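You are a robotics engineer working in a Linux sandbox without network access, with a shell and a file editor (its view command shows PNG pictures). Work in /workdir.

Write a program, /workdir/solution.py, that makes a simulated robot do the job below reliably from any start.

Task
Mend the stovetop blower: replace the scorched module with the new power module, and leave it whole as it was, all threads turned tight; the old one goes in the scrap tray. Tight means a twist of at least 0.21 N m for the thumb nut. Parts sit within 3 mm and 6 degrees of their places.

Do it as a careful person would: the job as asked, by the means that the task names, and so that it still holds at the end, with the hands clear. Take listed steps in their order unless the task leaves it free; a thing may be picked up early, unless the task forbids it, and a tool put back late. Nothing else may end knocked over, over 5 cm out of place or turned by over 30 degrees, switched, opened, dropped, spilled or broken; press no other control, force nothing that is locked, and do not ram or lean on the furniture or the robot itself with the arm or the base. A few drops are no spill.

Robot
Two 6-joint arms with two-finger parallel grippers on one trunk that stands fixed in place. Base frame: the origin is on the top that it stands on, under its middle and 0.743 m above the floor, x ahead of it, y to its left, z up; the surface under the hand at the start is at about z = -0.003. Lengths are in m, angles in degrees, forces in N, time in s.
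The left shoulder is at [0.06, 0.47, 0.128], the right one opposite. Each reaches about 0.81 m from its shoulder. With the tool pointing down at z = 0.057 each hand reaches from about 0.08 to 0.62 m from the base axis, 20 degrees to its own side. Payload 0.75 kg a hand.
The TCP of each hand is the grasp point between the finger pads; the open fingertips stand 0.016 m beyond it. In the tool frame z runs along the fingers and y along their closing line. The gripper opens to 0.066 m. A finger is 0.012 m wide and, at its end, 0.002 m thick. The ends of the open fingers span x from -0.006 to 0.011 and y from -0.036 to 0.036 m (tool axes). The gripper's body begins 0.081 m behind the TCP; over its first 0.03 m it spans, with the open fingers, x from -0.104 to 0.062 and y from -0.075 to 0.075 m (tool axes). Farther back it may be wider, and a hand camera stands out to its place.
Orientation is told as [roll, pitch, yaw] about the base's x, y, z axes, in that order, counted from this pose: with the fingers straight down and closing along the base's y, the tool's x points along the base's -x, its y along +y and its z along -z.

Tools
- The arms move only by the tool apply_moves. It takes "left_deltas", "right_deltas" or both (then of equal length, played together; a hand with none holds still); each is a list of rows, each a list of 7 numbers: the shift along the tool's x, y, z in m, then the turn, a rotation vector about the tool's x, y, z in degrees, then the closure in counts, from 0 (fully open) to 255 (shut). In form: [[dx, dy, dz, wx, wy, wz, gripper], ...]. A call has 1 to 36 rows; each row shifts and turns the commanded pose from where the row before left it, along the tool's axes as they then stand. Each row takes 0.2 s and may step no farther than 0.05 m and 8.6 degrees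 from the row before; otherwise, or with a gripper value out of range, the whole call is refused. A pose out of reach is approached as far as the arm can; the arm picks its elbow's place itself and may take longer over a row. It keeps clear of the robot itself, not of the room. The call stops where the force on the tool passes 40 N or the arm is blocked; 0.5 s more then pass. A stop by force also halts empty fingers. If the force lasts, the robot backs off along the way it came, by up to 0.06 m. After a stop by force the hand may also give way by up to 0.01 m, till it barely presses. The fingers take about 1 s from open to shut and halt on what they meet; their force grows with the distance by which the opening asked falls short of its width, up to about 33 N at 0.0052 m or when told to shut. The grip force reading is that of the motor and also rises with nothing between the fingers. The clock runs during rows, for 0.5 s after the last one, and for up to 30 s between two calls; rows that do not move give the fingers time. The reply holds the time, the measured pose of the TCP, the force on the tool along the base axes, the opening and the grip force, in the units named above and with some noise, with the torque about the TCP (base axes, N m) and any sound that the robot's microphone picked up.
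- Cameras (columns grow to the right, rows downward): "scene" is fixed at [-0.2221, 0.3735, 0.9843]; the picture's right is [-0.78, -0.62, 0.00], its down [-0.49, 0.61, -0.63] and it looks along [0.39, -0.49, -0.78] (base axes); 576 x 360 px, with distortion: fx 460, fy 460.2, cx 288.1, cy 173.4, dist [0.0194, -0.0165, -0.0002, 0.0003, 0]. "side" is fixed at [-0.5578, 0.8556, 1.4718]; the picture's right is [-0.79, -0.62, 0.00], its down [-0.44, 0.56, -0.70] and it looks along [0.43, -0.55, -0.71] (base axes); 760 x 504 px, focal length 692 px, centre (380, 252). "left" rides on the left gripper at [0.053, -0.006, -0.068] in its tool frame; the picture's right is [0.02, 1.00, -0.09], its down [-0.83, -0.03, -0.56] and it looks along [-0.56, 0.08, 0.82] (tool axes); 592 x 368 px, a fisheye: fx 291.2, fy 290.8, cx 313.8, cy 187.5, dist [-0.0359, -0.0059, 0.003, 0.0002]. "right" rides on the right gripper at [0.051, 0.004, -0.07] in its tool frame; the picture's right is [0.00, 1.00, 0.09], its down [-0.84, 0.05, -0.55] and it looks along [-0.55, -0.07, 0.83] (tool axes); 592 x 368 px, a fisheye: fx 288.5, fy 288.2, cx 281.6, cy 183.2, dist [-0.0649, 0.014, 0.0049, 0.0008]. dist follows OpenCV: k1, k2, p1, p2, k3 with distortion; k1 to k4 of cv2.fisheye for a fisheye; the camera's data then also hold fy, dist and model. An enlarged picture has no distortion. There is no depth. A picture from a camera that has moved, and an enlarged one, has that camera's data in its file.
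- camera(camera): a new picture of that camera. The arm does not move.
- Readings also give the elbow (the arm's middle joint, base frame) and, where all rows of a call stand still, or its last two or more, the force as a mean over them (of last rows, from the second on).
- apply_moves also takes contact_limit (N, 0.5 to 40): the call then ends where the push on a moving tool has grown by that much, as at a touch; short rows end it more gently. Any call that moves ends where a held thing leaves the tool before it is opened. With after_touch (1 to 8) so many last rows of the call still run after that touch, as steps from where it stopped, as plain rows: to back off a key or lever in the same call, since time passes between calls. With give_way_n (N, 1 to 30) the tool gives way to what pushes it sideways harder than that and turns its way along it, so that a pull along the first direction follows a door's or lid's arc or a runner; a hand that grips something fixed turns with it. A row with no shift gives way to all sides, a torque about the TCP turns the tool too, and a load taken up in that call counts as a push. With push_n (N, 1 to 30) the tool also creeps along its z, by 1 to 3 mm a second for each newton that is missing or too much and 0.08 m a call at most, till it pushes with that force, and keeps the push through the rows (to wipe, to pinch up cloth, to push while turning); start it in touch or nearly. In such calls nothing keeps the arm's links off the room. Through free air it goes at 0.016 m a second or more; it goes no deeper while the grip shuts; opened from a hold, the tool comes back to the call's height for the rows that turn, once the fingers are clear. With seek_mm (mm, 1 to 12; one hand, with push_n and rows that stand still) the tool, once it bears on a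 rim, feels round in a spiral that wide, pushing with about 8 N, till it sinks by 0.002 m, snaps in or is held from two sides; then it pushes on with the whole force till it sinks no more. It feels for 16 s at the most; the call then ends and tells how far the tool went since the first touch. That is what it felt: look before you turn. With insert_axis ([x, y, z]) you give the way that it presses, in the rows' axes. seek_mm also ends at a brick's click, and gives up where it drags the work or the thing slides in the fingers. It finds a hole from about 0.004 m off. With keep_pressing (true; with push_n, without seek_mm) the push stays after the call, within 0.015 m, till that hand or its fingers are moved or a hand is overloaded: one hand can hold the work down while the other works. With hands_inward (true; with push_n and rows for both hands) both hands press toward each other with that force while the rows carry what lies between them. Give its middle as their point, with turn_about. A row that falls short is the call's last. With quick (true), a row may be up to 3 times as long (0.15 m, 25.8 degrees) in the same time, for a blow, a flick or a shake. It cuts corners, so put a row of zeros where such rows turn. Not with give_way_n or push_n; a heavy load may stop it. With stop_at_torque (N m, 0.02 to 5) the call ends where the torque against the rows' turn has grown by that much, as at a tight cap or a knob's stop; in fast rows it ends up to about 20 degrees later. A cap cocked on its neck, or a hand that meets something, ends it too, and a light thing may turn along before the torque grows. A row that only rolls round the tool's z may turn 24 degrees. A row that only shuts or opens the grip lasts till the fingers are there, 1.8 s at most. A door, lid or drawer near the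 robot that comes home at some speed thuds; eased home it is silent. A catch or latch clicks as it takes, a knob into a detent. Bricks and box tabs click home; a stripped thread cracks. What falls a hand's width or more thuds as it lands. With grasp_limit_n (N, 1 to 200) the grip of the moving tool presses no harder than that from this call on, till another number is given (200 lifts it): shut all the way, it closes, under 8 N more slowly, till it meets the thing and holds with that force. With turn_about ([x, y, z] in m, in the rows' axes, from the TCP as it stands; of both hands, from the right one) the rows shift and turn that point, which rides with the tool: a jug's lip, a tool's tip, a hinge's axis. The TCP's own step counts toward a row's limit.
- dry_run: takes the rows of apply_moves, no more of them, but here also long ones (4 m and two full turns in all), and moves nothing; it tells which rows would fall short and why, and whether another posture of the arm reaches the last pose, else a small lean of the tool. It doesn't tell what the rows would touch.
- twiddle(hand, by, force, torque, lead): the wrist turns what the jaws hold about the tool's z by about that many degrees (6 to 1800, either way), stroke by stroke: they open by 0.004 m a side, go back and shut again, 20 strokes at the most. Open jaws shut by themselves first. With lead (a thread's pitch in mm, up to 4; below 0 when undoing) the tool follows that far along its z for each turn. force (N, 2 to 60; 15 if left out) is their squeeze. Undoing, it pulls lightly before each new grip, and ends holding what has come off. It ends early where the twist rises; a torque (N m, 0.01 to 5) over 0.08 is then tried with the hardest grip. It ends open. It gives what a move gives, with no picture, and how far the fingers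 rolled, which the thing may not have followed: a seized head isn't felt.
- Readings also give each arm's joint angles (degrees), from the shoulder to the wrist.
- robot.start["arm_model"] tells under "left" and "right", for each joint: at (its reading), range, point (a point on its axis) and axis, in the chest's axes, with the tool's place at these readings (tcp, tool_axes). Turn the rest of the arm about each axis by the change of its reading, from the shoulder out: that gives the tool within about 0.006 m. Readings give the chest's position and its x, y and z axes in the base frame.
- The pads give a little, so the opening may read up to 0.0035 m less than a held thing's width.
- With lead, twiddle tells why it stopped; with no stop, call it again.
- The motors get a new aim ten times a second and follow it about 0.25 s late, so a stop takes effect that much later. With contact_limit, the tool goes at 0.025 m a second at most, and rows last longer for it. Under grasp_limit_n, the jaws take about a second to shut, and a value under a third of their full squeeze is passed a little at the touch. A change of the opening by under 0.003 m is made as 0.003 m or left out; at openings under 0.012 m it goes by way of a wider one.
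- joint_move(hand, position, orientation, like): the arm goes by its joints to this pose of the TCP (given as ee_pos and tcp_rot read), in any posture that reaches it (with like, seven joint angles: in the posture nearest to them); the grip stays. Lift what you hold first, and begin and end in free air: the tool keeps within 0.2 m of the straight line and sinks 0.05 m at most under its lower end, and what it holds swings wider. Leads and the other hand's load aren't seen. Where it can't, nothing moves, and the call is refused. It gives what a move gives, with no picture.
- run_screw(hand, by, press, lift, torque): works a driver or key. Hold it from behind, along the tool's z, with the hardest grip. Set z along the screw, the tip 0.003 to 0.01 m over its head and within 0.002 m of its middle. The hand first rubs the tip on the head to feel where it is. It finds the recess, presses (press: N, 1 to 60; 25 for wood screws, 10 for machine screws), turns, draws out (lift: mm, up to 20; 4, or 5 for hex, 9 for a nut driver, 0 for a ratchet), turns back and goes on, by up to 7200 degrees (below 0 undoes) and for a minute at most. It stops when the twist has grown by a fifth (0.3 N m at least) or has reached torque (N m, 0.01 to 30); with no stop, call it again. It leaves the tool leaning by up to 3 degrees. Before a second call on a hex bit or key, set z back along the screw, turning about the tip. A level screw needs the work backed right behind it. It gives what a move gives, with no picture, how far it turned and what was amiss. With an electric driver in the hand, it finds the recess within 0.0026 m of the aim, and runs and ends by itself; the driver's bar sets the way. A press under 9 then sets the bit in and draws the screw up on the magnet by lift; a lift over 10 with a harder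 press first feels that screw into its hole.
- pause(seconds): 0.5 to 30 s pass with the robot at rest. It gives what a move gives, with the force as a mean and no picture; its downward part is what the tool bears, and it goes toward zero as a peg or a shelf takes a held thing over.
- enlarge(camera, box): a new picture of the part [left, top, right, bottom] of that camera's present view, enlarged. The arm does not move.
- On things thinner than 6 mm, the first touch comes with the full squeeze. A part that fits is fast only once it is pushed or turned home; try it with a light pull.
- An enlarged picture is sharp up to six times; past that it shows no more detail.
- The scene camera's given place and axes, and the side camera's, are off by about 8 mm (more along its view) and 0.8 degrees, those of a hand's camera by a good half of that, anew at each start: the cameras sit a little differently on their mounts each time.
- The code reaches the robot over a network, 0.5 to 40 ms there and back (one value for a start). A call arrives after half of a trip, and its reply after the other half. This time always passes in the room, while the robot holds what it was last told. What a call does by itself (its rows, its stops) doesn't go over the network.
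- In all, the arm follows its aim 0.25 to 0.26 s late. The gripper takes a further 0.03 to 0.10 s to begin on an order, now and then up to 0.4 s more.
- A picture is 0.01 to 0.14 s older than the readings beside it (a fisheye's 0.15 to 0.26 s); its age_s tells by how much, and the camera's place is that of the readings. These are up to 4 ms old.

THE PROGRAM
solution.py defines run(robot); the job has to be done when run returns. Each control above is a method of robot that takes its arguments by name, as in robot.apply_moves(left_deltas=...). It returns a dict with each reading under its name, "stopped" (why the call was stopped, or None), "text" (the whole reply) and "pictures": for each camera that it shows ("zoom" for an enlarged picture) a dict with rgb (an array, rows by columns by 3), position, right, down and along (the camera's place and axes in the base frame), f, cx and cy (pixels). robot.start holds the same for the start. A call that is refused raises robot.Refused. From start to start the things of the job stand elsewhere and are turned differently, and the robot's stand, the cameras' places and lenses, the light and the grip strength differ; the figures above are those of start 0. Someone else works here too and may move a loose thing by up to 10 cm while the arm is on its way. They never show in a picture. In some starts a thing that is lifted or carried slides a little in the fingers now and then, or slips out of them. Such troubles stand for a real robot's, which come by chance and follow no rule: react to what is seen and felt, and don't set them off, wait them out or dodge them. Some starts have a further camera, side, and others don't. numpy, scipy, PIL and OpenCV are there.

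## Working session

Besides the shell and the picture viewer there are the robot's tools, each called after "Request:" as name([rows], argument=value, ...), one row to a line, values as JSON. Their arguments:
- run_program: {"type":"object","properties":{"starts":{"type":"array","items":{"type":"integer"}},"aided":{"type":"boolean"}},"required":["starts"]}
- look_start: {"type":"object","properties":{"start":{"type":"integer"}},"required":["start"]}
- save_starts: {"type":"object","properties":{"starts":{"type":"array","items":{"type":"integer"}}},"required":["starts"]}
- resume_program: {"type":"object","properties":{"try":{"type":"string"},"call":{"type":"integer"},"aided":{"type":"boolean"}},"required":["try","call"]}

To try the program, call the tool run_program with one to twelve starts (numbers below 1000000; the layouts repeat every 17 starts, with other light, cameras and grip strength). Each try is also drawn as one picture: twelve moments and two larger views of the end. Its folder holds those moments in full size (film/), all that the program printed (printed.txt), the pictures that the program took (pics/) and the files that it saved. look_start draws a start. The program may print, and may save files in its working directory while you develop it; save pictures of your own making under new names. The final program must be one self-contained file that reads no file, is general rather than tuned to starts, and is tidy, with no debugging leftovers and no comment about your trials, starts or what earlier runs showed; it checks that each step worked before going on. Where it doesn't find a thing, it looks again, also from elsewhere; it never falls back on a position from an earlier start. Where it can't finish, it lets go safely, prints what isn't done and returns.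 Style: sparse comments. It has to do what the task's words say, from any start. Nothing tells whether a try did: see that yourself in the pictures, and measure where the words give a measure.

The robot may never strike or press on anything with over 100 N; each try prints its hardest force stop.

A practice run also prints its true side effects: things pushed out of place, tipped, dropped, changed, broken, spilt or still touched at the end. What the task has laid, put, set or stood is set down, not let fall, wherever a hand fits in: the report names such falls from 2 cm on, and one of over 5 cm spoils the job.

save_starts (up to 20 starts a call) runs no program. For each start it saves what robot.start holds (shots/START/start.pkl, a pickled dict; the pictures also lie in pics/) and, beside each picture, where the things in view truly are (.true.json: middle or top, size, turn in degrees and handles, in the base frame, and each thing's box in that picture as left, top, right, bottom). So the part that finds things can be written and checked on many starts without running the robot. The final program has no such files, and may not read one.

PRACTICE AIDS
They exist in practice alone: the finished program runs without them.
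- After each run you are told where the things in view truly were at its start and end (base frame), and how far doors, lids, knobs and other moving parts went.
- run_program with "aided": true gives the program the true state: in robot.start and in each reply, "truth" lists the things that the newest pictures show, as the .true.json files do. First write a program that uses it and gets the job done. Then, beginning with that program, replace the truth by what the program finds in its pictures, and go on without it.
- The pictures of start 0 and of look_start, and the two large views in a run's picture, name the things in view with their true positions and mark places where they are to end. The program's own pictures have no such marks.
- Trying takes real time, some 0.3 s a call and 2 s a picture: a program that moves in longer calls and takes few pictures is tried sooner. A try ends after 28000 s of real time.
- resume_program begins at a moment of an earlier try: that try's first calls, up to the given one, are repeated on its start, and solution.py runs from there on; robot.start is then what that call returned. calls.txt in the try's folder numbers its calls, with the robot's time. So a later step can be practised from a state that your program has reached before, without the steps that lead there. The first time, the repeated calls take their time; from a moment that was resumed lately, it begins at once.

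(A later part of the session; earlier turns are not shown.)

```bash
cd /workdir && cat dev/parts/8_work.py
```

```text
# ---------------------------------------------------------------- handling

# where the fingertips go (mm), the hand's turns, the width (mm), the squeeze (N) and the weight (kg)
Grip = namedtuple("Grip", "point spins width squeeze load")
GRIP = {"nut": Grip((0, 0, 3.2), range(0, 360, 30), 25, 15, 0),
        "bracket": Grip((0, -4, 17), (270, 90), 28, 200, 0.15),
        "sink": Grip((0, 0, 19), (0, 180), 50, 200, 0.15),
        "copper": Grip((0, 0, 2), (0, 180), 40, 200, 0.3),
        "module": Grip((0, 0, 5.5), (0, 90, 180, 270), 40, 25, 0)}
PITCH, THREAD = MM, 6.5 * MM
LEEWAY = np.array([2.5 * MM, 2.5 * MM, 4 * MM, 5, 5, 5])
SPIRAL = [(0, 0), (0, 0), (1, 0), (-1, 0), (0, 1), (0, -1), (1.3, 1.3), (-1.3, -1.3), (1.3, -1.3), (-1.3, 1.3)]


def width(bench, thing):
    return GRIP[thing.kind].width * bench.scale * MM


def opening(bench, thing):
    return min(OPEN, width(bench, thing) + (0.009 if thing.kind == "nut" and thing.carrier else 0.018))


def back(thing):
    return shift(z=-0.036 if thing.kind == "nut" else -0.055)


def holds(arm, thing):
    return abs(arm.gap - width(arm.bench, thing)) < 4.5 * MM and arm.closure == 255


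def grips(bench, thing):
    """Tool poses in the thing's frame, each with a cost for leaning or for a blade before the camera."""
    point = np.array(GRIP[thing.kind].point) * bench.scale * MM
    for lean, spin in itertools.product((0, 8, -8, 16, -16, 25, -25), GRIP[thing.kind].spins):
        blinded = (thing.kind, spin) == ("bracket", 90)
        grip = pose(point + [0, 0, 4 * MM * blinded]) @ turn(z=spin) @ DOWN @ turn(y=lean) @ inverse(PAD)
        if PALM.at(grip).clearance([thing.shape], AMPLE) > 2 * MM:
            yield (0.3 * abs(lean) + 7 * blinded) * MM, grip


def seats(bench, thing):
    yaws = range(0, 360, SYMMETRY[thing.kind]) if thing.kind in ("nut", "module") else [0]
    return [bench.foot.here() @ thing.seat @ turn(z=yaw) for yaw in yaws]


def stud_top(bench):
    return bench.foot.here()[2, 3] + STUD_TOP * bench.scale * MM


def on_blower(bench, T):
    return length(T[:2, 3] - bench.foot.here()[:2, 3]) < 0.06 and T[2, 3] > bench.table + 0.05


def lift(bench, T):
    """How far a thing at T has to rise to be free."""
    return stud_top(bench) - T[2, 3] + 0.018 if on_blower(bench, T) else 0.04


def parking(arms, thing):
    """Free places on the table that these arms can reach, the handiest first."""
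    bench, cell = arms[0].bench, 0.004
    free = np.ones((400, 400), "u1")
    free[:187] = 0
    kept = [other.body() for other in bench.things if other.kind in ("foot", "tray", "module") and other is not thing]
    kept += [other.shape.at(other.berth) for other in bench.things if other.berth is not None and other is not thing]
    for bodies, margin in ((bench.bodies([thing]), 1), (kept, 9)):
        for _, corners in Shape.union(bodies).solids:
            outline = cv2.convexHull((corners[:, 1::-1] / cell + 200).astype("i4"))
            cv2.polylines(cv2.fillConvexPoly(free, outline, 0), [outline], True, 0, margin)
    distance = cv2.distanceTransform(free, cv2.DIST_L2, 5) * cell
    spots = np.mgrid[0:0.47:0.02, -0.36:0.37:0.02].reshape(2, -1).T
    reach = np.array([length(spots - arm.shoulder[:2]) for arm in arms])
    effort = 0.3 * length(spots - bench.foot.here()[:2, 3]) + (abs(reach - 0.33).max(0) - 0.07).clip(0)
    effort += 1.5 * cv2.dilate(distance, np.ones((25, 25)))[tuple((spots / cell + 200).astype(int).T)]
    effort += 0 if thing.berth is None else 10 * length(spots - thing.berth[:2, 3])
    rest, places = lying(bench, thing), []
    for yaw in range(0, 360, 15 if thing.kind in ("sink", "copper") else 30):
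        prints = spots[:, None] + apply(turn(z=yaw) @ rest, thing.shape.edges[::5, :3])[:, :2]
        space = distance[tuple((prints / cell + 200).astype(int).T)].min(0)
        cost = effort + np.maximum(8 * (0.03 - space), 2 * (space - 0.03))
        usable = (space > 0.014) & ((reach > 0.19) & (reach < 0.59)).all(0)
        places += [(cost[k], shift(*spots[k]) @ turn(z=yaw) @ rest) for k in np.flatnonzero(usable)]
    return [T for _, T in sorted(places, key=lambda place: place[0])[:1200]]


def room_at(arm, thing, T, grip, obstacles):
    tool = T @ grip
    if not arm.reaches(tool @ back(thing), raised(tool, lift(arm.bench, T))):
        return -1
    room = arm.room(tool, opening(arm.bench, thing), obstacles)
    return room if room <= 0 else arm.room(tool @ back(thing), opening(arm.bench, thing), obstacles, room)


def best_place(arm, thing, grip, places):
    obstacles, best = arm.obstacles([thing]), (-1, None)
    for T in places:
        best = best_of([best, (room_at(arm, thing, T, grip, obstacles), T)])
        if best[0] >= AMPLE - MM:
            break
    return best


def best_grip(arm, thing, places):
    """The merit and the grip that leaves the hand most room, both here and at one of the places."""
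    obstacles, best = arm.obstacles([thing]), (0, None)
    for cost, grip in grips(arm.bench, thing):
        room = room_at(arm, thing, thing.here(), grip, obstacles) if AMPLE - cost > best[0] else -1
        if room - cost > best[0]:
            best = best_of([best, (min(room, best_place(arm, thing, grip, places)[0]) - cost, grip)])
    note("grip", thing.name, best[0] * 1e3)
    return best


def allot(arm, parts):
    """Reserves a place on the table for each part, going back on a choice that leaves no room for the rest."""
    if not parts:
        return True
    part, done = parts[0], False
    places = parking([arm], part)
    for _ in range(8):
        merit, grip = best_grip(arm, part, places)
        if merit < 5 * MM:
            break
        berth = best_place(arm, part, grip, places)[1]
        part.place(berth)
        done = allot(arm, parts[1:])
        part.carrier, part.local, part.berth = arm.bench.foot, part.seat, berth if done else None
        if done:
            break
        places = [T for T in places if length((T - berth)[:2, 3]) > 0.035]
    return done


def approach(arm, thing, choose):
    """Brings the open hand over a thing, following it if it has been moved; gives the grip and the view."""
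    bench = arm.bench
    arm.spread(opening(bench, thing))
    for _ in range(4):
        grip, expected = choose(), thing.here()
        if grip is None:
            raise Trouble(f"the hand can't get at the {thing.name}")
        arm.travel(expected @ grip @ back(thing))
        view = look(arm, thing)
        if not view:
            search(bench, thing.carrier or thing)
        elif length(offset(expected, thing.here()) * [1, 1, 1, MM, MM, MM]) < 0.008:
            return grip, view
    raise Trouble(f"the {thing.name} doesn't stay in place")


def pick(arm, thing, places):
    grip, _ = approach(arm, thing, lambda: best_grip(arm, thing, places)[1])
    arm.align(PAD, thing.here() @ grip @ PAD, 0, MM)
    arm.jaws(0, GRIP[thing.kind].squeeze)
    note("closed", thing.name, (arm.gap - width(arm.bench, thing)) * 1e3, offset(thing.here() @ grip, arm.here()) * [1e3, 1e3, 1e3, 1, 1, 1])
    take_up(arm, thing)


def take_up(arm, thing):
    if not holds(arm, thing):
        raise Trouble(f"the fingers missed the {thing.name}")
    thing.place(thing.here(), arm)
    arm.load = GRIP[thing.kind].load
    arm.move(raised(arm.here(), lift(arm.bench, thing.here())), 0.004, free=False)
    check_load(arm, thing)


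def check_load(arm, thing):
    """Makes sure that the thing is still held, and measures how it sits in the fingers."""
    if not holds(arm, thing):
        raise Trouble(f"the {thing.name} has slipped out")
    if not look(arm, thing, 0.012):
        look(arm, thing, 0.03)


def let_go(arm, thing):
    arm.jaws(opening(arm.bench, thing))
    arm.load = 0
    arm.move(arm.here() @ back(thing), 0.008)


def lower(arm, thing, T):
    arm.move(raised(T, 4 * MM) @ inverse(thing.local), 0.004, free=False)
    arm.touch_down((thing.here() - T)[2, 3])


def bring(arm, thing, places):
    """Holds a thing over one of the places, which it gives."""
    room, T = best_place(arm, thing, inverse(thing.local), places)
    if room <= 0:
        raise Trouble(f"there is no room to put the {thing.name} down")
    arm.travel(raised(T, lift(arm.bench, T)) @ inverse(thing.local))
    check_load(arm, thing)
    return T


def set_down(arm, thing, places):
    if thing.carrier is not arm:
        pick(arm, thing, places)
    lower(arm, thing, bring(arm, thing, places))
    thing.place(thing.here())
    thing.berth = None
    let_go(arm, thing)
    if not look(arm, thing):
        search(arm.bench, thing)


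def can_carry(arm, thing, places):
    bench = arm.bench
    if not places or arm is not bench.main and any(on_blower(bench, T) and arm.span(T) > REACH
                                                   for T in (thing.here(), places[0])):
        return False
    if thing.carrier in bench.arms:
        return thing.carrier is arm and best_place(arm, thing, inverse(thing.local), places)[0] > 0
    return best_grip(arm, thing, places)[0] > 4 * MM


def porter(bench, thing, places):
    """The arm that takes a thing to one of the places, after a stop on the table if neither can as it lies."""
    taker = bench.arm_for(places[0])
    for arm in sorted(bench.arms, key=lambda arm: max(arm.span(thing.here()), arm.span(places[0]))):
        if can_carry(arm, thing, places):
            return arm
    for giver in (taker.partner, taker):
        stops = parking([giver, taker], thing)
        if can_carry(giver, thing, stops):
            set_down(giver, thing, stops)
            break
    return taker


def sight_blower(arm, thing):
    """Measures the blower past the held part, for which the long parts have to step aside."""
    foot, start = arm.bench.foot, arm.here()
    if thing.kind in ("copper", "sink"):
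        sides = [pose(y * foot.here()[:3, 1]) @ start for y in (-0.06, 0.06)]
        arm.travel(max(sides, key=lambda T: arm.room(T, arm.gap, arm.obstacles()) - 0.01 * arm.span(T)))
    if not look(arm, foot):
        search(arm.bench, foot)
        raise Trouble("the blower has moved")
    if thing.kind in ("copper", "sink"):
        bring(arm, thing, seats(arm.bench, thing))


def thread_on(arm, thing, goal):
    """Feels for the studs with the part's holes."""
    def depths():
        return stud_top(bench) - apply(thing.here(), holes)[:, 2]

    def sinks(depth):
        arm.dip(depth + 2.8 * MM - depths().mean(), free=False)
        check_load(arm, thing)
        note("entry", x, y, depths() * 1e3, offset(goal, thing.here()) * [1e3, 1e3, 1e3, 1, 1, 1])
        return depths().min() > depth

    bench, long = arm.bench, thing.kind != "nut"
    holes = np.array([[-1, 0, 0], [1, 0, 0]]) * STUD_X * bench.scale * MM * long
    for x, y in SPIRAL:
        mouth = shift(1.2 * MM * x, 1.2 * MM * y, stud_top(bench) - goal[2, 3]) @ goal
        arm.align(thing.local, mouth, 3 * MM, 0.5 * MM, 0.004)
        if sinks(2.2 * MM) and (not long or sinks(9 * MM)):
            return
        arm.move(raised(arm.here(), depths().max() + 0.012), 0.004, free=False)
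        check_load(arm, thing)
    raise Trouble(f"the {thing.name} doesn't go onto the studs")


def mount(arm, thing):
    bench = arm.bench
    if thing.carrier is not arm:
        pick(arm, thing, seats(bench, thing))
    goal = inverse(bench.foot.here()) @ bring(arm, thing, seats(bench, thing))
    sight_blower(arm, thing)
    goal = bench.foot.here() @ goal
    if thing.kind == "module":
        arm.move(raised(goal, 0.016) @ inverse(thing.local), 0.006)
        check_load(arm, thing)
        arm.align(thing.local, raised(goal, 2 * MM), 3 * MM, 0.35 * MM, 0.004)
    else:
        thread_on(arm, thing, goal)
    if thing.kind in ("module", "nut"):
        arm.touch_down((thing.here() - goal)[2, 3] - THREAD * (thing.kind == "nut"))
    else:
        lower(arm, thing, goal)
    note("mounted", thing.name, offset(goal, thing.here()) * [1e3, 1e3, 1e3, 1, 1, 1])
    rise = thing.here()[2, 3] - goal[2, 3] if thing.kind == "nut" else 0
    thing.carrier, thing.local = bench.foot, raised(thing.seat, rise)
    let_go(arm, thing)
    check_seat(arm, thing)


def check_seat(arm, thing):
    bench = arm.bench
    view = look(arm, thing)
    if not view:
        raise Trouble("the blower has moved")
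    miss = misfit(bench, view, thing)
    if thing.kind != "nut" and (abs(miss) > LEEWAY).any():
        thing.local = nudge(thing.seat, miss)
        raise Trouble(f"the {thing.name} isn't home in its seat")
```

```bash
cd /workdir && cat dev/parts/9_nuts.py dev/parts/4_arm.py
```

```text
# ---------------------------------------------------------------- the thumb nuts

# twists as the wrist reads them (N m), with its own friction of about 0.08 on top of the nut's
FIRM, TIGHT = 0.36, 0.42
WRIST_STIFFNESS, PRESS = 0.225, 9


class Spanner:
    """Open fingers astride a nut, which turn it in strokes that stay clear of the motor and the blades."""

    def __init__(self, bench, nut):
        self.arm, self.nut, self.bench = bench.arm_for(nut.here()), nut, bench
        self.wide = opening(bench, nut)
        nut.local = raised(nut.seat, nut.local[2, 3] - nut.seat[2, 3])
        grip, view = approach(self.arm, nut, self.choose)
        self.pad = nut.local @ grip @ PAD
        self.rise = self.measure(view)
        self.arm.move(bench.foot.here() @ self.pad @ inverse(PAD) @ shift(z=-0.025))
        self.centre()

    def choose(self):
        """The grip in the middle of the longest free stroke."""
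        arm, obstacles = self.arm, self.arm.obstacles([self.nut])
        tips = raised(self.bench.foot.here() @ self.nut.seat, 5.3 * MM)
        tools = [tips @ turn(z=yaw) @ DOWN @ inverse(PAD) for yaw in range(0, 360, 5)]
        room = np.array([arm.room(T, self.wide, obstacles) for T in tools])
        for self.half in range(40, 10, -5):
            swept = np.array([np.roll(room, k) for k in range(-self.half // 5, self.half // 5 + 1)]).T
            merit, T = best_of([(rooms.min() + 0.02 * rooms.mean(), T) for rooms, T in zip(swept, tools)
                                if arm.reaches(T @ back(self.nut)) and self.wrist_play(T) > 4])
            if merit > 7.5 * MM:
                note("stroke room", self.half * 2, heading((inverse(self.bench.foot.here()) @ T)[:2, 0]), arm.joints(T))
                return inverse(self.nut.here()) @ T
        return None

    def wrist_play(self, T):
        return JOINT_HIGH[5] - self.half - abs(self.arm.joints(T)[5])

    def centre(self, height=0):
        self.axis, self.angle = raised(self.bench.foot.here() @ self.pad, height), 0
        self.half += min(0, self.wrist_play(self.axis @ inverse(PAD)))
        if self.half < 14:
            raise Trouble("the blower has turned")
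        self.arm.align(PAD, self.axis, 0, 0.7 * MM, 0.004)
        self.arm.relax()

    def measure(self, view=None):
        """How far the nut stands above its seat."""
        view = view or look(self.arm, self.nut)
        if not view:
            raise Trouble("the blower has moved")
        self.rise = misfit(self.bench, view, self.nut)[2]
        self.nut.local = raised(self.nut.seat, self.rise)
        return self.rise

    def astray(self):
        """How far the blower has turned since the hand was centred."""
        return abs(offset(self.axis, self.bench.foot.here() @ self.pad)[5])

    def keep_centred(self):
        miss = offset(self.bench.foot.here() @ self.pad, self.arm.here() @ PAD)
        note("off centre", miss[:3] * 1e3, self.arm.gap * 1e3)
        if length(miss[:2]) > 2 * MM or abs(miss[2]) > 1.8 * MM or self.astray() > 4:
            self.centre()

    def station(self, angle):
        q = self.arm.dipped(PAD, self.axis @ turn(z=angle))
        return np.r_[self.arm.q[:3], q[3:]]

    def swing(self, angle, step=20):
        """Rows that turn the hand about the nut, clockwise from above, to this angle."""
        angles = np.linspace(self.angle, angle, int(np.ceil(abs(angle - self.angle) / step)) + 1)
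        stations, self.angle = [self.station(a) for a in angles], angle
        return self.arm.rows(stations[1:], stations[0]) + self.arm.rest(1)

    def spin(self, angle):
        """Turns a free-running nut by about that angle with a light grip; gives how far it rose."""
        arm, before = self.arm, self.rise
        for left in range(max(1, int(abs(angle) / 2 / self.half)), 0, -5):
            self.keep_centred()
            rows, end = [], np.sign(angle) * self.half
            for _ in range(min(left, 5)):
                rows += self.swing(-end) + arm.jaw_rows(0) + self.swing(end) + arm.jaw_rows(self.wide)
            arm.squeeze = GRIP["nut"].squeeze
            arm.play(rows)
            self.measure()
            if self.astray() > 6:
                break
        return self.rise - before

    def clamp(self, sense):
        """Takes the full grip for a stroke, and bears down so that the blower stays put."""
        self.keep_centred()
        self.arm.squeeze = 200
        self.arm.play(self.swing(-sense * self.half) + self.arm.jaw_rows(0, 3))
        self.arm.dip(PRESS * self.arm.span(self.axis) ** 2 / SHOULDER_STIFFNESS, free=False)

    def release(self):
        self.arm.relax()
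        self.arm.jaws(self.wide)
        self.measure()

    def loosen(self):
        self.clamp(-1)
        self.arm.play(self.swing(-self.half, 6))
        self.release()

    def wring(self):
        """One firm stroke in steps that shorten as the twist grows; tells whether the nut is tight."""
        arm, nut, twists = self.arm, self.nut, [0]
        self.clamp(1)
        while self.angle < self.half and max(twists) < TIGHT and sum(twists[-3:]) < 3 * FIRM:
            arm.play(self.swing(min(self.half, self.angle + np.interp(nut.twist, (0.15, 0.3), (15, 5))), 6))
            twists.append((WRIST_STIFFNESS * (arm.aim - arm.q)[5] + arm.twist) / 2)
            nut.twist = max(twists[-1], 0.9 * nut.twist)
            note("step", self.angle, (arm.aim - arm.q)[5], arm.twist * 10, arm.gap * 1e3, (arm.here() @ PAD - self.axis)[:3, 3] * 1e3)
        self.release()
        return max(twists) >= TIGHT or sum(twists[-3:]) >= 3 * FIRM

    def comes_off(self):
        """Tries the nut with a light pull, and keeps hold of it if it rises while the blower stays."""
        arm, nut, foot = self.arm, self.nut, self.bench.foot
        self.centre(self.rise - 2.5 * MM)
        arm.jaws(0, GRIP["nut"].squeeze)
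        nut.place(nut.here(), arm)
        seen = look(arm, foot) and look(arm, nut, 0.008)
        start, stud, hand = nut.here(), foot.here() @ nut.seat, arm.here()
        for _ in range(3):
            if (nut.here() - start)[2, 3] < 3.5 * MM:
                arm.dip(-5 * MM, free=False)
        seen = seen and look(arm, foot) and look(arm, nut, 0.008)
        pulled, dragged = (nut.here() - start)[2, 3], length((foot.here() @ nut.seat - stud)[:3, 3])
        note("pull", bool(seen), pulled * 1e3, dragged * 1e3)
        if seen and pulled > max(2 * dragged, 2 * MM):
            return True
        nut.carrier, nut.local = foot, raised(nut.seat, self.rise)
        arm.dip((arm.here() - hand)[2, 3], free=False)
        arm.jaws(self.wide)
        self.measure()
        return False


def undo(bench, nut):
    """Unscrews a nut till it rises no more, and lifts it off."""
    spanner, rising = Spanner(bench, nut), False
    for _ in range(40):
        if rising:
            rising = spanner.spin(-450) > 0.4 * PITCH
        elif spanner.rise > 3.5 * MM and spanner.comes_off():
            return take_up(spanner.arm, nut)
        else:
            spanner.loosen()
            rising = spanner.astray() < 10
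    raise Trouble(f"the {nut.name} doesn't come loose")


def run_down(bench, nut):
    """Spins a nut down to about a turn above its seat."""
    spanner, stalls = Spanner(bench, nut), 0
    for _ in range(30):
        if spanner.rise < 1.5 * MM or spanner.rise < 3 * MM and (stalls > 1 or spanner.astray() > 6):
            return let_go(spanner.arm, nut)
        stalls = stalls + 1 if spanner.spin(min(450, (spanner.rise - 1.1 * MM) / PITCH * 360)) > -0.15 * MM else 0
        if stalls > 1 and spanner.rise > 3 * MM:
            spanner.wring()
    raise Trouble(f"the {nut.name} doesn't take to its thread")


def snug(bench, nut):
    """Gives a nut half a turn at most; 2 if it was tight at once, 1 if it came tight, else 0."""
    spanner, verdict = Spanner(bench, nut), 0
    for stroke in range(round(105 / spanner.half)):
        if spanner.wring():
            verdict = 1 + (stroke == 0 and spanner.angle < max(spanner.half / 2, 24 - spanner.half))
            break
    let_go(spanner.arm, nut)
    note("snug", nut.name, verdict)
    return verdict


def tighten(bench, nuts):
    """Tightens the nuts by turns, so that the stack stays level, till each is found tight on a fresh try."""
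    verdicts = []
    for nut in nuts * 10:
        verdicts.append(snug(bench, nut))
        if verdicts[-2:] == [2, 2]:
            return
    raise Trouble("the nuts don't come tight")
# ---------------------------------------------------------------- arms

DOWN = turn(y=180)
OPEN = 0.066
SHOULDER_STIFFNESS = 220
SIGHT = np.array([-0.25, 0, 0.97])
UPPER_ARM, FOREARM, WRIST = np.array([0.05955, 0, 0.3]), 0.3, 0.1997
JOINT_LOW = np.array([-170, -95, 26, -120, 22, -170])
JOINT_HIGH = np.array([170, 66, 168, 120, 122, 170])
# base shift and tilt, joint offsets, camera shift and turn
ERROR_SPREAD = np.r_[[0.012] * 3, 0.3, 0.3, 2.5, 1, 1, 3, 2, 3, [0.006] * 3, [0.5] * 3]


def within_limits(path, slack=0):
    return all(((q > JOINT_LOW - slack) & (q < JOINT_HIGH + slack)).all() for q in path)


class Kinematics:
    """One arm's geometry in degrees, with the errors that the pictures reveal."""

    def __init__(self, side):
        self.side, self.sign = side, 1 if side == "left" else -1
        self.shoulder = np.array([0.06, 0.47 * self.sign, 0.1281])
        self.errors = np.zeros(len(ERROR_SPREAD))
        self.doubt = 8 * MM

    def elbow(self, q):
        return pose(self.shoulder) @ turn(z=q[0]) @ turn(y=q[1]) @ pose(UPPER_ARM) @ turn(y=q[2])

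    def forward(self, q):
        return self.elbow(q) @ shift(z=FOREARM) @ turn(z=q[3]) @ turn(y=q[4]) @ turn(z=q[5]) @ shift(z=WRIST)

    def backward(self, T):
        wrist = T[:3, 3] - T[:3, 2] * WRIST - self.shoulder
        upper, crook = length(UPPER_ARM), np.arctan2(UPPER_ARM[0], UPPER_ARM[2])
        bend = np.arccos(np.clip((wrist @ wrist - upper ** 2 - FOREARM ** 2) / (2 * upper * FOREARM), -1, 1))
        lift = np.arctan2(length(wrist[:2]), wrist[2]) - np.arctan2(FOREARM * np.sin(bend), upper + FOREARM * np.cos(bend))
        rest = (turn(z=heading(wrist)) @ turn(y=(lift + bend) / DEG)).T @ T
        return np.array([heading(wrist), (lift - crook) / DEG, (bend + crook) / DEG, heading(rest[:2, 2]),
                         np.arccos(np.clip(rest[2, 2], -1, 1)) / DEG, heading([-rest[2, 0], rest[2, 1]])])

    def footing(self, errors):
        return pose(self.shoulder + errors[:3]) @ turn(*errors[3:5]) @ pose(-self.shoulder)

    def tool(self, q, errors=None):
        errors = self.errors if errors is None else errors
        return self.footing(errors) @ self.forward(q + errors[5:11])

    def joints(self, T):
        return self.backward(inverse(self.footing(self.errors)) @ T) - self.errors[5:11]

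    def span(self, T):
        return length(T[:2, 3] - self.shoulder[:2])

    def reaches(self, *poses):
        return within_limits(map(self.joints, poses))


class Arm(Kinematics):
    """Drives one arm joint by joint, allowing for how far each joint trails its command."""

    def __init__(self, robot, side):
        super().__init__(side)
        self.robot, self.closure, self.squeeze = robot, 0, 200
        self.white, self.load = None, 0
        self.lag = np.array([[-0.1, -0.4, -0.4, -0.15, -0.3, -0.1], [0.1, 0.6, -0.05, 0.1, 0.3, 0.15]])
        self.read(robot.start)
        self.command, self.aim = self.forward(self.q), self.q
        self.lens = robot.start["pictures"][side]
        self.mount = inverse(self.command) @ camera_pose(self.lens)

    def read(self, reply):
        rotation = Rotation.from_euler("xyz", reply[self.side + "_tcp_rot"], degrees=True).as_matrix()
        self.q = self.backward(pose(reply[self.side + "_ee_pos"], rotation) @ DOWN)
        self.gap = reply[self.side + "_finger_gap"]
        self.twist = reply[self.side + "_moment"][2]

    def here(self):
        return self.tool(self.q)

    def jump(self, q):
        """A move by the joints, which also sets the commanded pose outright."""
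        T = self.forward(q)
        position = T[:3, 3].round(4)
        angles = Rotation.from_matrix((T @ DOWN)[:3, :3]).as_euler("xyz", degrees=True).round(1)
        like = np.insert(q * [-self.sign, 1, 1, -self.sign, 1, -self.sign], 2, 0)
        self.read(self.robot.joint_move(hand=self.side, position=position.tolist(), orientation=angles.tolist(),
                                        like=like.tolist()))
        self.command = pose(position, Rotation.from_euler("xyz", angles, degrees=True).as_matrix()) @ DOWN
        self.aim = self.backward(self.command)

    def row(self):
        step = offset(np.eye(4), inverse(self.command) @ self.forward(self.aim))
        step = np.r_[step[:3].round(4), step[3:].round(1)]
        self.command = self.command @ nudge(np.eye(4), step)
        return [*step.tolist(), self.closure]

    def lags(self, q):
        """How far each joint trails a rising and a falling command; weight adds to it."""
        upper, fore, hand = np.sin(np.cumsum(q[[1, 2, 4]] + [11, -11, 0]) * DEG) * [0.306, FOREARM, WRIST]
        elbow = fore + 0.35 * hand + self.load * (fore + hand)
        return self.lag + np.outer([1.4, 3], [0, elbow + (1.6 + self.load) * upper, elbow, 0, 0, 0])

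    def rows(self, path, start=None):
        last, rows = self.q if start is None else start, []
        for q in path:
            moving = abs(q - last) > 0.1
            self.aim = np.where(moving, q - np.where(q > last, *self.lags(q)), self.aim)
            last = np.where(moving, q, last)
            rows.append(self.row())
        return rows

    def rest(self, count=2):
        return [[0] * 6 + [self.closure]] * count

    def jaw_rows(self, gap, count=1):
        self.closure = int(np.clip(round(255 * (1 - gap / OPEN)), 0, 255))
        return self.rest(count)

    def play(self, rows):
        for first in range(0, len(rows), 36):
            batch = rows[first:first + 36]
            quick = any(length(row[:3]) > 0.049 or length(row[3:6]) > 8.5 for row in batch)
            reply = self.robot.apply_moves(**{self.side + "_deltas": batch}, grasp_limit_n=self.squeeze, quick=quick)
            self.read(reply)
            if reply["stopped"] or "out of reach" in reply["text"]:
                self.jump(self.q)
                raise Trouble(reply["stopped"] or "a pose was out of reach")

    def jaws(self, gap, squeeze=None):
        self.squeeze = squeeze or self.squeeze
        self.play(self.jaw_rows(gap, 3))

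    def follow(self, path, free=True):
        """Goes through these joint angles; in free air it learns the joints' lag from where they end."""
        drift = path[-1] - [self.q, *path][max(0, len(path) - 5)]
        self.play(self.rows(path) + self.rest())
        note("  moved", (self.q - path[-1]) * 10, (self.here() - self.tool(path[-1]))[:3, 3] * 1e3, drift, (self.q - self.aim) * 10)
        if free:
            news = np.clip(self.q - self.aim - self.lags(self.q), -0.6, 0.6) * [drift > 0.3, drift < -0.3]
            self.lag += 0.7 * news - 0.4 * news.clip(-0.2, 0.2)

    def line(self, start, goal, pace):
        step = offset(start, goal)
        count = int(max(2, np.ceil(length(step[:3]) / pace), np.ceil(length(step[3:]) / 5)))
        return [self.joints(nudge(start, step * k / count)) for k in range(count + 1)]

    def move(self, goal, pace=0.012, free=True):
        self.follow(self.line(self.here(), goal, pace)[1:], free)

    def dipped(self, carried, goal):
        """Joint angles that bring a frame in the hand to goal by the shoulder and the wrist alone."""
        def miss(angles):
            return offset(self.tool(angles) @ carried, goal)[[0, 1, 2, 5]]

        q, used = self.q.copy(), [1, 3, 4, 5]
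        for _ in range(4):
            slopes = np.array([miss(q) - miss(q + step) for step in 0.01 * np.eye(6)[used]]).T * 100
            q[used] += np.linalg.solve(slopes, miss(q))
        return q

    def trim(self, carried, goal, tolerance):
        """Small steps stick, so each wrist joint that is off draws back and runs up again."""
        for _ in range(5):
            q = self.dipped(carried, goal)
            miss = abs(q - self.q) * DEG * [0, 0, 0, 0.22, 0.22, 0.05]
            if length(miss) < tolerance:
                break
            wrong = miss > 0.55 * tolerance
            self.follow([np.where(wrong, q - back, self.q) for back in (0.8, 0.8, 0.8, 0.4, 0, 0)])

    def nod(self, depth):
        return np.array([0, depth / self.span(self.here()) / DEG, 0, 0, 0, 0])

    def align(self, carried, goal, height, tolerance, pace=0.008):
        """Brings a frame in the hand down to that height over goal, the last stretch by the shoulder alone."""
        self.move(self.tool(self.joints(goal @ inverse(carried)) - self.nod(height + 0.011)), pace)
        for above in (height + 5 * MM, height, height):
            if above > 0:
                self.trim(carried, goal, tolerance)
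            depth = (self.here() @ carried - goal)[2, 3] - above
            if depth > 1.2 * MM:
                self.dip(depth)

    def dip(self, depth, free=True):
        self.follow([self.q + self.nod(depth * k / 3) for k in (1, 2, 3)], free)

    def touch_down(self, depth):
        """Goes down by about that depth, till something bears the load, then takes the pressure off."""
        floor, step = self.here()[2, 3] - depth, 5 * MM
        for _ in range(8):
            start = self.here()[2, 3]
            self.dip(step, free=False)
            gone, left = start - self.here()[2, 3], self.here()[2, 3] - floor
            note("touch", gone * 1e3, left * 1e3)
            if left < -3 * MM or gone < 2 * MM and (left < 1.5 * MM or step > 5 * MM):
                break
            step = (9 if gone < 2 * MM else 5) * MM
        self.relax()

    def relax(self):
        self.aim = self.q - self.lags(self.q).mean(0)
        self.play([self.row()] + self.rest(1))

    def glance(self):
        picture = self.robot.camera(camera=self.side)["pictures"][self.side]
        if self.white is None:
            colours = np.asarray(picture["rgb"], "f4")[30:150].reshape(-1, 3) + 1
            bright = colours[colours.mean(1) >= np.median(colours.mean(1))]
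            self.white = np.median(bright / bright.mean(1, keepdims=True), axis=0)
        return View(self, picture)

    def zoom(self, centre, radius):
        local = apply(inverse(self.here() @ nudge(self.mount, self.errors[11:])), centre)
        half = np.clip(np.arctan2(max(radius, 0.06), length(local)) * self.lens["f"], 40, 150)
        size = np.array(self.lens["rgb"].shape[1::-1])
        middle = np.clip(pixels(self.lens, local), half, size - [half, half + 60])
        box = np.r_[middle - half, middle + half].astype(int).tolist()
        return View(self, self.robot.enlarge(camera=self.side, box=box)["pictures"]["zoom"])

    def viewpoint(self, target, height, spin=0, outward=0, sideways=0):
        """A tool pose at about that height from which target is seen clear of the fingers, or None."""
        for more in range(0, 60, 6):
            T = turn(z=heading(target - self.shoulder)) @ turn(sideways, -outward - more) @ turn(z=spin) @ DOWN
            sight = T[:3, :3] @ SIGHT
            T[:3, 3] = target + sight * (height + 0.065 - target[2]) / sight[2] - T[:3, :3] @ self.mount[:3, 3]
            if sight[2] < -0.5 and self.reaches(T):
                return T
        return None
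```

```bash
cd /workdir && cat dev/parts/1_geometry.py dev/parts/3_vision.py
```

```text
"""Mend the stovetop blower: strip it down, swap its module, and build it up again."""
import contextlib
import itertools
from collections import namedtuple

import cv2
import numpy as np
from scipy.optimize import least_squares
from scipy.spatial import ConvexHull
from scipy.spatial.transform import Rotation

MM = 0.001
DEG = np.pi / 180


class Trouble(Exception):
    """A step that could not be done."""


# ---------------------------------------------------------------- poses

def pose(position=(0, 0, 0), rotation=None):
    T = np.eye(4)
    T[:3, 3] = position
    if rotation is not None:
        T[:3, :3] = rotation
    return T


def shift(x=0.0, y=0.0, z=0.0):
    return pose((x, y, z))


def turn(x=0.0, y=0.0, z=0.0):
    return pose(rotation=cv2.Rodrigues(np.array([x, y, z], float) * DEG)[0])


def inverse(T):
    return np.linalg.inv(T)


def apply(T, points):
    return np.asarray(points) @ T[:3, :3].T + T[:3, 3]


def nudge(T, step):
    """Shifts T and turns it about its own origin, both along the outer axes."""
    return pose(T[:3, 3] + step[:3], turn(*step[3:6])[:3, :3] @ T[:3, :3])


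def offset(A, B):
    """The step that nudges A into B."""
    swing = Rotation.from_matrix(B[:3, :3] @ A[:3, :3].T).as_rotvec(degrees=True)
    return np.r_[B[:3, 3] - A[:3, 3], swing]


def raised(T, height):
    return shift(z=height) @ T


def heading(vector):
    return np.arctan2(vector[1], vector[0]) / DEG


def length(vectors):
    return np.linalg.norm(vectors, axis=-1)


def unit(vectors):
    return vectors / (length(vectors)[..., None] + 1e-12)


# ---------------------------------------------------------------- shapes

def block(xs, ys, zs):
    return np.array(list(itertools.product(xs, ys, zs)), float)


def drum(x, y, radius, zs, sides=24):
    angles = np.arange(sides) * 2 * np.pi / sides
    return np.array([(x + radius * np.cos(a), y + radius * np.sin(a), z) for z in zs for a in angles])


def stitches(a, b, normal, other, spacing):
    """Rows of point, tangent and the two face normals along one edge."""
    count = max(1, round(length(b - a) / spacing))
    return [np.r_[a + (b - a) * (k + 0.5) / count, unit(b - a), normal, other] for k in range(count)]


class Shape:
    """Convex solids, with points along their edges."""

    def __init__(self, solids, edges):
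        self.solids, self.edges = solids, edges
        self.corners = np.vstack([corners for _, corners in solids])
        self.low, self.high = self.corners.min(0), self.corners.max(0)
        self.centre, self.radius = (self.low + self.high) / 2, length((self.high - self.low)[:2]) / 2

    @classmethod
    def build(cls, solids, holes=(), scale=1.0, spacing=2.5):
        hulls, edges = [], []
        for corners in solids:
            hull = ConvexHull(corners)
            planes = np.unique(hull.equations.round(5), axis=0)
            hulls.append((planes * [1, 1, 1, scale * MM], corners[hull.vertices] * scale * MM))
            for i, k in np.ndindex(hull.neighbors.shape):
                j = hull.neighbors[i, k]
                normals = hull.equations[[i, j], :3]
                if i < j and normals[0] @ normals[1] < 0.9999:
                    edges += stitches(*corners[np.delete(hull.simplices[i], k)], *normals, spacing)
        for x, y, z, radius in holes:
            rim = drum(x, y, radius, [z], 20)
            for a, b in zip(rim, np.roll(rim, 1, 0)):
                edges += stitches(a, b, (0, 0, 1), (0, 0, 0), spacing)
        edges = np.array(edges)
        edges[:, :3] *= scale * MM
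        return cls(hulls, edges)

    @classmethod
    def union(cls, shapes):
        return cls([s for shape in shapes for s in shape.solids], np.vstack([s.edges for s in shapes]))

    def at(self, T):
        back = inverse(T)
        edges = (self.edges.reshape(-1, 3) @ T[:3, :3].T).reshape(-1, 12)
        edges[:, :3] += T[:3, 3]
        return Shape([(planes @ back, apply(T, corners)) for planes, corners in self.solids], edges)

    def outline(self, eye):
        """Creases that face the eye, and the silhouettes of round faces."""
        points, _, first, second = np.split(self.edges, 4, axis=1)
        facing = [((eye - points) * normal).sum(1) > 0 for normal in (first, second)]
        crease = (first * second).sum(1) < 0.7
        return self.edges[np.where(crease, facing[0] | facing[1], facing[0] ^ facing[1]), :6]

    def hides(self, eye, points, slack=-0.15 * MM):
        hidden = np.zeros(len(points), bool)
        for planes, _ in self.solids:
            rate = (points - eye) @ planes[:, :3].T + 1e-12
            cut = (slack - planes[:, :3] @ eye - planes[:, 3]) / rate
            hidden |= np.where(rate < 0, cut, 0).max(1) < np.where(rate > 0, cut, 1).min(1).clip(max=1)
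        return hidden

    def distance(self, points, limit):
        points = points[((points > self.low - limit) & (points < self.high + limit)).all(1)]
        for planes, corners in self.solids:
            near = ((points > corners.min(0) - limit) & (points < corners.max(0) + limit)).all(1)
            if near.any():
                limit = min(limit, (points[near] @ planes[:, :3].T + planes[:, 3]).max(1).min())
                if limit < 0:
                    break
        return limit

    def clearance(self, others, limit):
        for other in others:
            if limit > 0 and (self.low < other.high + limit).all() and (self.high > other.low - limit).all():
                limit = self.distance(other.edges[:, :3], other.distance(self.edges[:, :3], limit))
        return limit


# ---------------------------------------------------------------- vision

def camera_pose(picture):
    u, _, v = np.linalg.svd(np.column_stack([picture[k] for k in ("right", "down", "along")]))
    return pose(picture["position"], u @ v)


def pixels(lens, points):
    """Picture places of points that are given in the camera's own axes."""
    if lens.get("model") == "fisheye":
        radius = length(points[..., :2]) + 1e-12
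        angle = np.arctan2(radius, points[..., 2]).clip(max=1.4)
        gain = angle * np.polyval([*lens["dist"][::-1], 1], angle ** 2) / radius
    else:
        gain = 1 / points[..., 2].clip(min=1e-4)
    return points[..., :2] * gain[..., None] * [lens["f"], lens.get("fy", lens["f"])] + [lens["cx"], lens["cy"]]


def sample(image, places):
    return cv2.remap(image, places.astype("f4"), None, cv2.INTER_LINEAR, borderValue=(90, 90, 90))


def tint(colour, image):
    """How well each pixel of a white-balanced plan view has this colour, from 0 to 1."""
    r, g, b = cv2.split(cv2.GaussianBlur(image, (0, 0), 1) + 6)
    warm, red = (r - b) / (r + b), (r - g) / (r + g)
    if colour == "brass":
        return np.clip(np.minimum(warm * 6 - 0.5, 3.6 - red * 8), 0, 1)
    if colour == "red":
        return np.clip(red * 8 - 1.6, 0, 1)
    level = (r + g + b) / 3
    level = level / (cv2.medianBlur((level / 2).clip(0, 255).astype("u1"), 101) * 2.0 + 1)
    if colour == "white":
        return np.clip(np.minimum(level * 5 - 5, 2 - abs(warm) * 8), 0, 1)
    return np.clip(3.2 - level * 3.2, 0, 1)


class View:
    """A hand camera's picture, with the joint angles at which it was taken."""

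    def __init__(self, arm, picture):
        self.arm, self.q, self.gap, self.lens = arm, arm.q, arm.gap, picture
        self.mount = inverse(arm.forward(arm.q)) @ camera_pose(picture)
        image = np.asarray(picture["rgb"], "f4") / arm.white
        self.image = cv2.GaussianBlur(image * np.float32(130 / max(np.percentile(image, 80), 15)), (0, 0), 0.8)
        self.size = np.array(image.shape[1::-1])

    def tool(self, errors=None):
        return self.arm.tool(self.q, errors)

    def camera(self, errors=None):
        return self.tool(errors) @ nudge(self.mount, (self.arm.errors if errors is None else errors)[11:17])

    def shows(self, points, covers=()):
        camera = self.camera()
        local = apply(inverse(camera), points)
        places = pixels(self.lens, local)
        shown = (places > 4).all(1) & (places < self.size - 5).all(1) & (unit(local)[:, 2] > 0.55)
        shown[shown] = ~fingers(self.gap).at(self.tool()).hides(camera[:3, 3], points[shown], self.arm.doubt)
        for cover in covers:
            shown[shown] = ~cover.hides(camera[:3, 3], points[shown])
        return shown

    def edges(self, shape, T, covers=()):
        """The shape's edge points and tangents that this picture can show."""
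        edges = shape.outline(apply(inverse(T), self.camera()[:3, 3]))
        return edges[self.shows(apply(T, edges[:, :3]), [shape.at(T), *covers])]

    def trace(self, edges, relative, reach):
        """Seeks each edge across its direction; gives the places found, the normals and the strengths."""
        if not len(edges):
            return np.zeros((0, 2)), np.zeros((0, 2)), np.zeros(0)
        places = pixels(self.lens, apply(relative, edges[:, :3]))
        along = unit(pixels(self.lens, apply(relative, edges[:, :3] + 1e-5 * edges[:, 3:])) - places)
        across = along[:, ::-1] * [1, -1]
        steps = np.arange(-reach - 2, reach + 3)
        line = places[:, None] + steps[:, None] * across[:, None]
        strips = [sample(self.image, line + k * along[:, None]) for k in (-2, 0, 2)]
        profile = sum(strips) / 3
        slope = length(profile[:, 2:] - profile[:, :-2])
        before, middle, after = slope[:, :-2], slope[:, 1:-1], slope[:, 2:]
        floor = 2.5 + 0.03 * length(profile[:, 2:-2]) + 0.7 * length(strips[2] - strips[0])[:, 2:-2]
        strength = (middle >= before) * (middle > after) * middle ** 2 / (middle ** 2 + floor ** 2)
        best = np.arange(len(edges)), (strength * middle ** 0.3 * np.exp(-(steps[2:-2] / reach) ** 2 * 1.5)).argmax(1)
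        fraction = (after - before)[best] / (2 * (2 * middle - before - after)[best].clip(min=1e-3))
        return places + (steps[2:-2][best[1]] + fraction.clip(-0.5, 0.5))[:, None] * across, across, strength[best]

    def agreement(self, shape, T, covers=()):
        """The share of the shape's edges that the picture has where they should be."""
        edges, relative = self.edges(shape, T, covers), inverse(self.camera()) @ T
        found, _, strength = self.trace(edges, relative, 3)
        miss = length(found - pixels(self.lens, apply(relative, edges[:, :3])))
        return (strength * np.exp(-(miss / 1.8) ** 2)).sum() / (len(edges) + 5)

    def plan(self, plane, half, cell):
        """The picture laid out on a frame's x-y plane, and that plane's points."""
        steps = np.arange(-half, half + 1) * cell
        grid = apply(plane, np.stack([*np.meshgrid(steps, steps), np.zeros((len(steps),) * 2)], -1))
        camera = self.camera()
        blur = 0.4 * cell * self.lens["f"] / length((camera - plane)[:3, 3])
        image = cv2.GaussianBlur(self.image, (0, 0), blur) if blur > 0.6 else self.image
        return sample(image, pixels(self.lens, apply(inverse(camera), grid))), grid

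    def match(self, shape, guesses, radius, covers=(), colour=None, keep=3, axes=None):
        """Slides each guessed pose over the picture, along x and y of the axes; gives the best (score, pose) pairs."""
        plane = pose(guesses[0][:3, 3], axes)
        plane = plane @ shift(z=np.percentile(apply(inverse(plane) @ guesses[0], shape.corners)[:, 2], 60))
        eye, flat = self.camera()[:3, 3], inverse(plane)
        cell = float(np.clip(length(apply(flat, eye)) / 300, 0.5 * MM, MM))
        span = int(radius / cell)
        rim = int((length(apply(flat @ guesses[0], shape.corners)).max() * 1.2 + 0.01) / cell)
        image, _ = self.plan(plane, span + rim, cell)
        gy, gx = np.gradient(np.log(cv2.GaussianBlur(image, (0, 0), 0.7) + 25), axis=(0, 1))
        field = np.stack([(gx * gx - gy * gy).sum(-1), (2 * gx * gy).sum(-1)], -1)
        field /= (gx * gx + gy * gy).sum(-1)[..., None] + 0.04 ** 2
        hue = tint(colour, image).astype("f4") if colour else None
        results = []
        for T in guesses:
            placed = shape.at(T)
            edges = placed.outline(eye)
            edges = edges[~placed.hides(eye, edges[:, :3])]
            whole = len(edges)
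            if radius < 0.06:
                edges = edges[self.shows(edges[:, :3], covers)]
            rays = (np.stack([edges[:, :3], edges[:, :3] + 1e-5 * edges[:, 3:]]) - eye) @ plane[:3, :3]
            spots = (apply(flat, eye) - rays * apply(flat, eye)[2] / rays[..., 2:].clip(max=-1e-3))[..., :2] / cell
            spots = spots[:, (abs(spots[0]) < rim - 1).all(1)]
            if spots.shape[1] < 15:
                continue
            dx, dy = unit(spots[1] - spots[0]).T
            cells = (spots[0] + rim).round().astype("i4")
            stencil = np.zeros((2 * rim + 1, 2 * rim + 1, 2), "f4")
            np.add.at(stencil, (cells[:, 1], cells[:, 0]), np.c_[dy * dy - dx * dx, -2 * dx * dy])
            score = cv2.matchTemplate(field, stencil, cv2.TM_CCORR) / (len(cells) * whole) ** 0.5
            if colour:
                patch = cv2.fillConvexPoly(np.zeros(stencil.shape[:2], "f4"), cv2.convexHull(cells), 1)
                score = (score + 0.1) * cv2.matchTemplate(hue, patch / patch.sum(), cv2.TM_CCORR) ** 2
            for _ in range(keep):
                _, top, _, spot = cv2.minMaxLoc(score)
                results.append((top, plane @ shift(*(np.array(spot) - span) * cell) @ flat @ T))
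                cv2.circle(score, spot, max(5, span // 12), -1, -1)
        return sorted(results, key=lambda result: -result[0])[:keep]


def adjust(sightings, spread, reaches, start=None):
    """Fits values with the given prior spread so that the edges fall on those in the pictures.

    Each sighting is a view, its edges, and their pose in the camera as a function of the values.
    """
    spread = np.array(spread, float)
    values = np.zeros(len(spread)) if start is None else np.array(start, float)
    for reach in reaches:
        rows, misses, weights = [], [], []
        for view, edges, relative in sightings:
            found, across, strength = view.trace(edges, relative(values), reach)
            trials = values + np.vstack([0 * spread, np.diag(spread) * 1e-3])
            gaps = np.array([((pixels(view.lens, apply(relative(v), edges[:, :3])) - found) * across).sum(1)
                             for v in trials])
            rows.append((gaps[1:] - gaps[0]).T * 1e3)
            misses.append(gaps[0])
            weights.append(strength ** 2 * 100 / (len(edges) + 50))
        rows, misses, weights = np.vstack(rows), np.concatenate(misses), np.concatenate(weights)
        step = np.zeros(len(spread))
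        for _ in range(5):
            trust = weights / (1 + ((misses + rows @ step) / (0.45 * reach)) ** 2) ** 2 * (3 / reach) ** 2
            step = -np.linalg.solve(rows.T * trust @ rows + np.eye(len(spread)), rows.T * trust @ misses + values / spread)
        values = values + step * spread
    return values


def refine(view, shape, T, spread, covers=(), reaches=(8, 5, 3, 3, 3)):
    """How well the shape fits the view near T, and the pose at which it does."""
    camera = inverse(view.camera())
    sighting = view, view.edges(shape, T, covers), lambda step: camera @ nudge(T, step)
    fitted = nudge(T, adjust([sighting], spread, reaches))
    return view.agreement(shape, fitted, covers), fitted


def best_of(results):
    return max(results, key=lambda result: result[0], default=(0.0, None))
```

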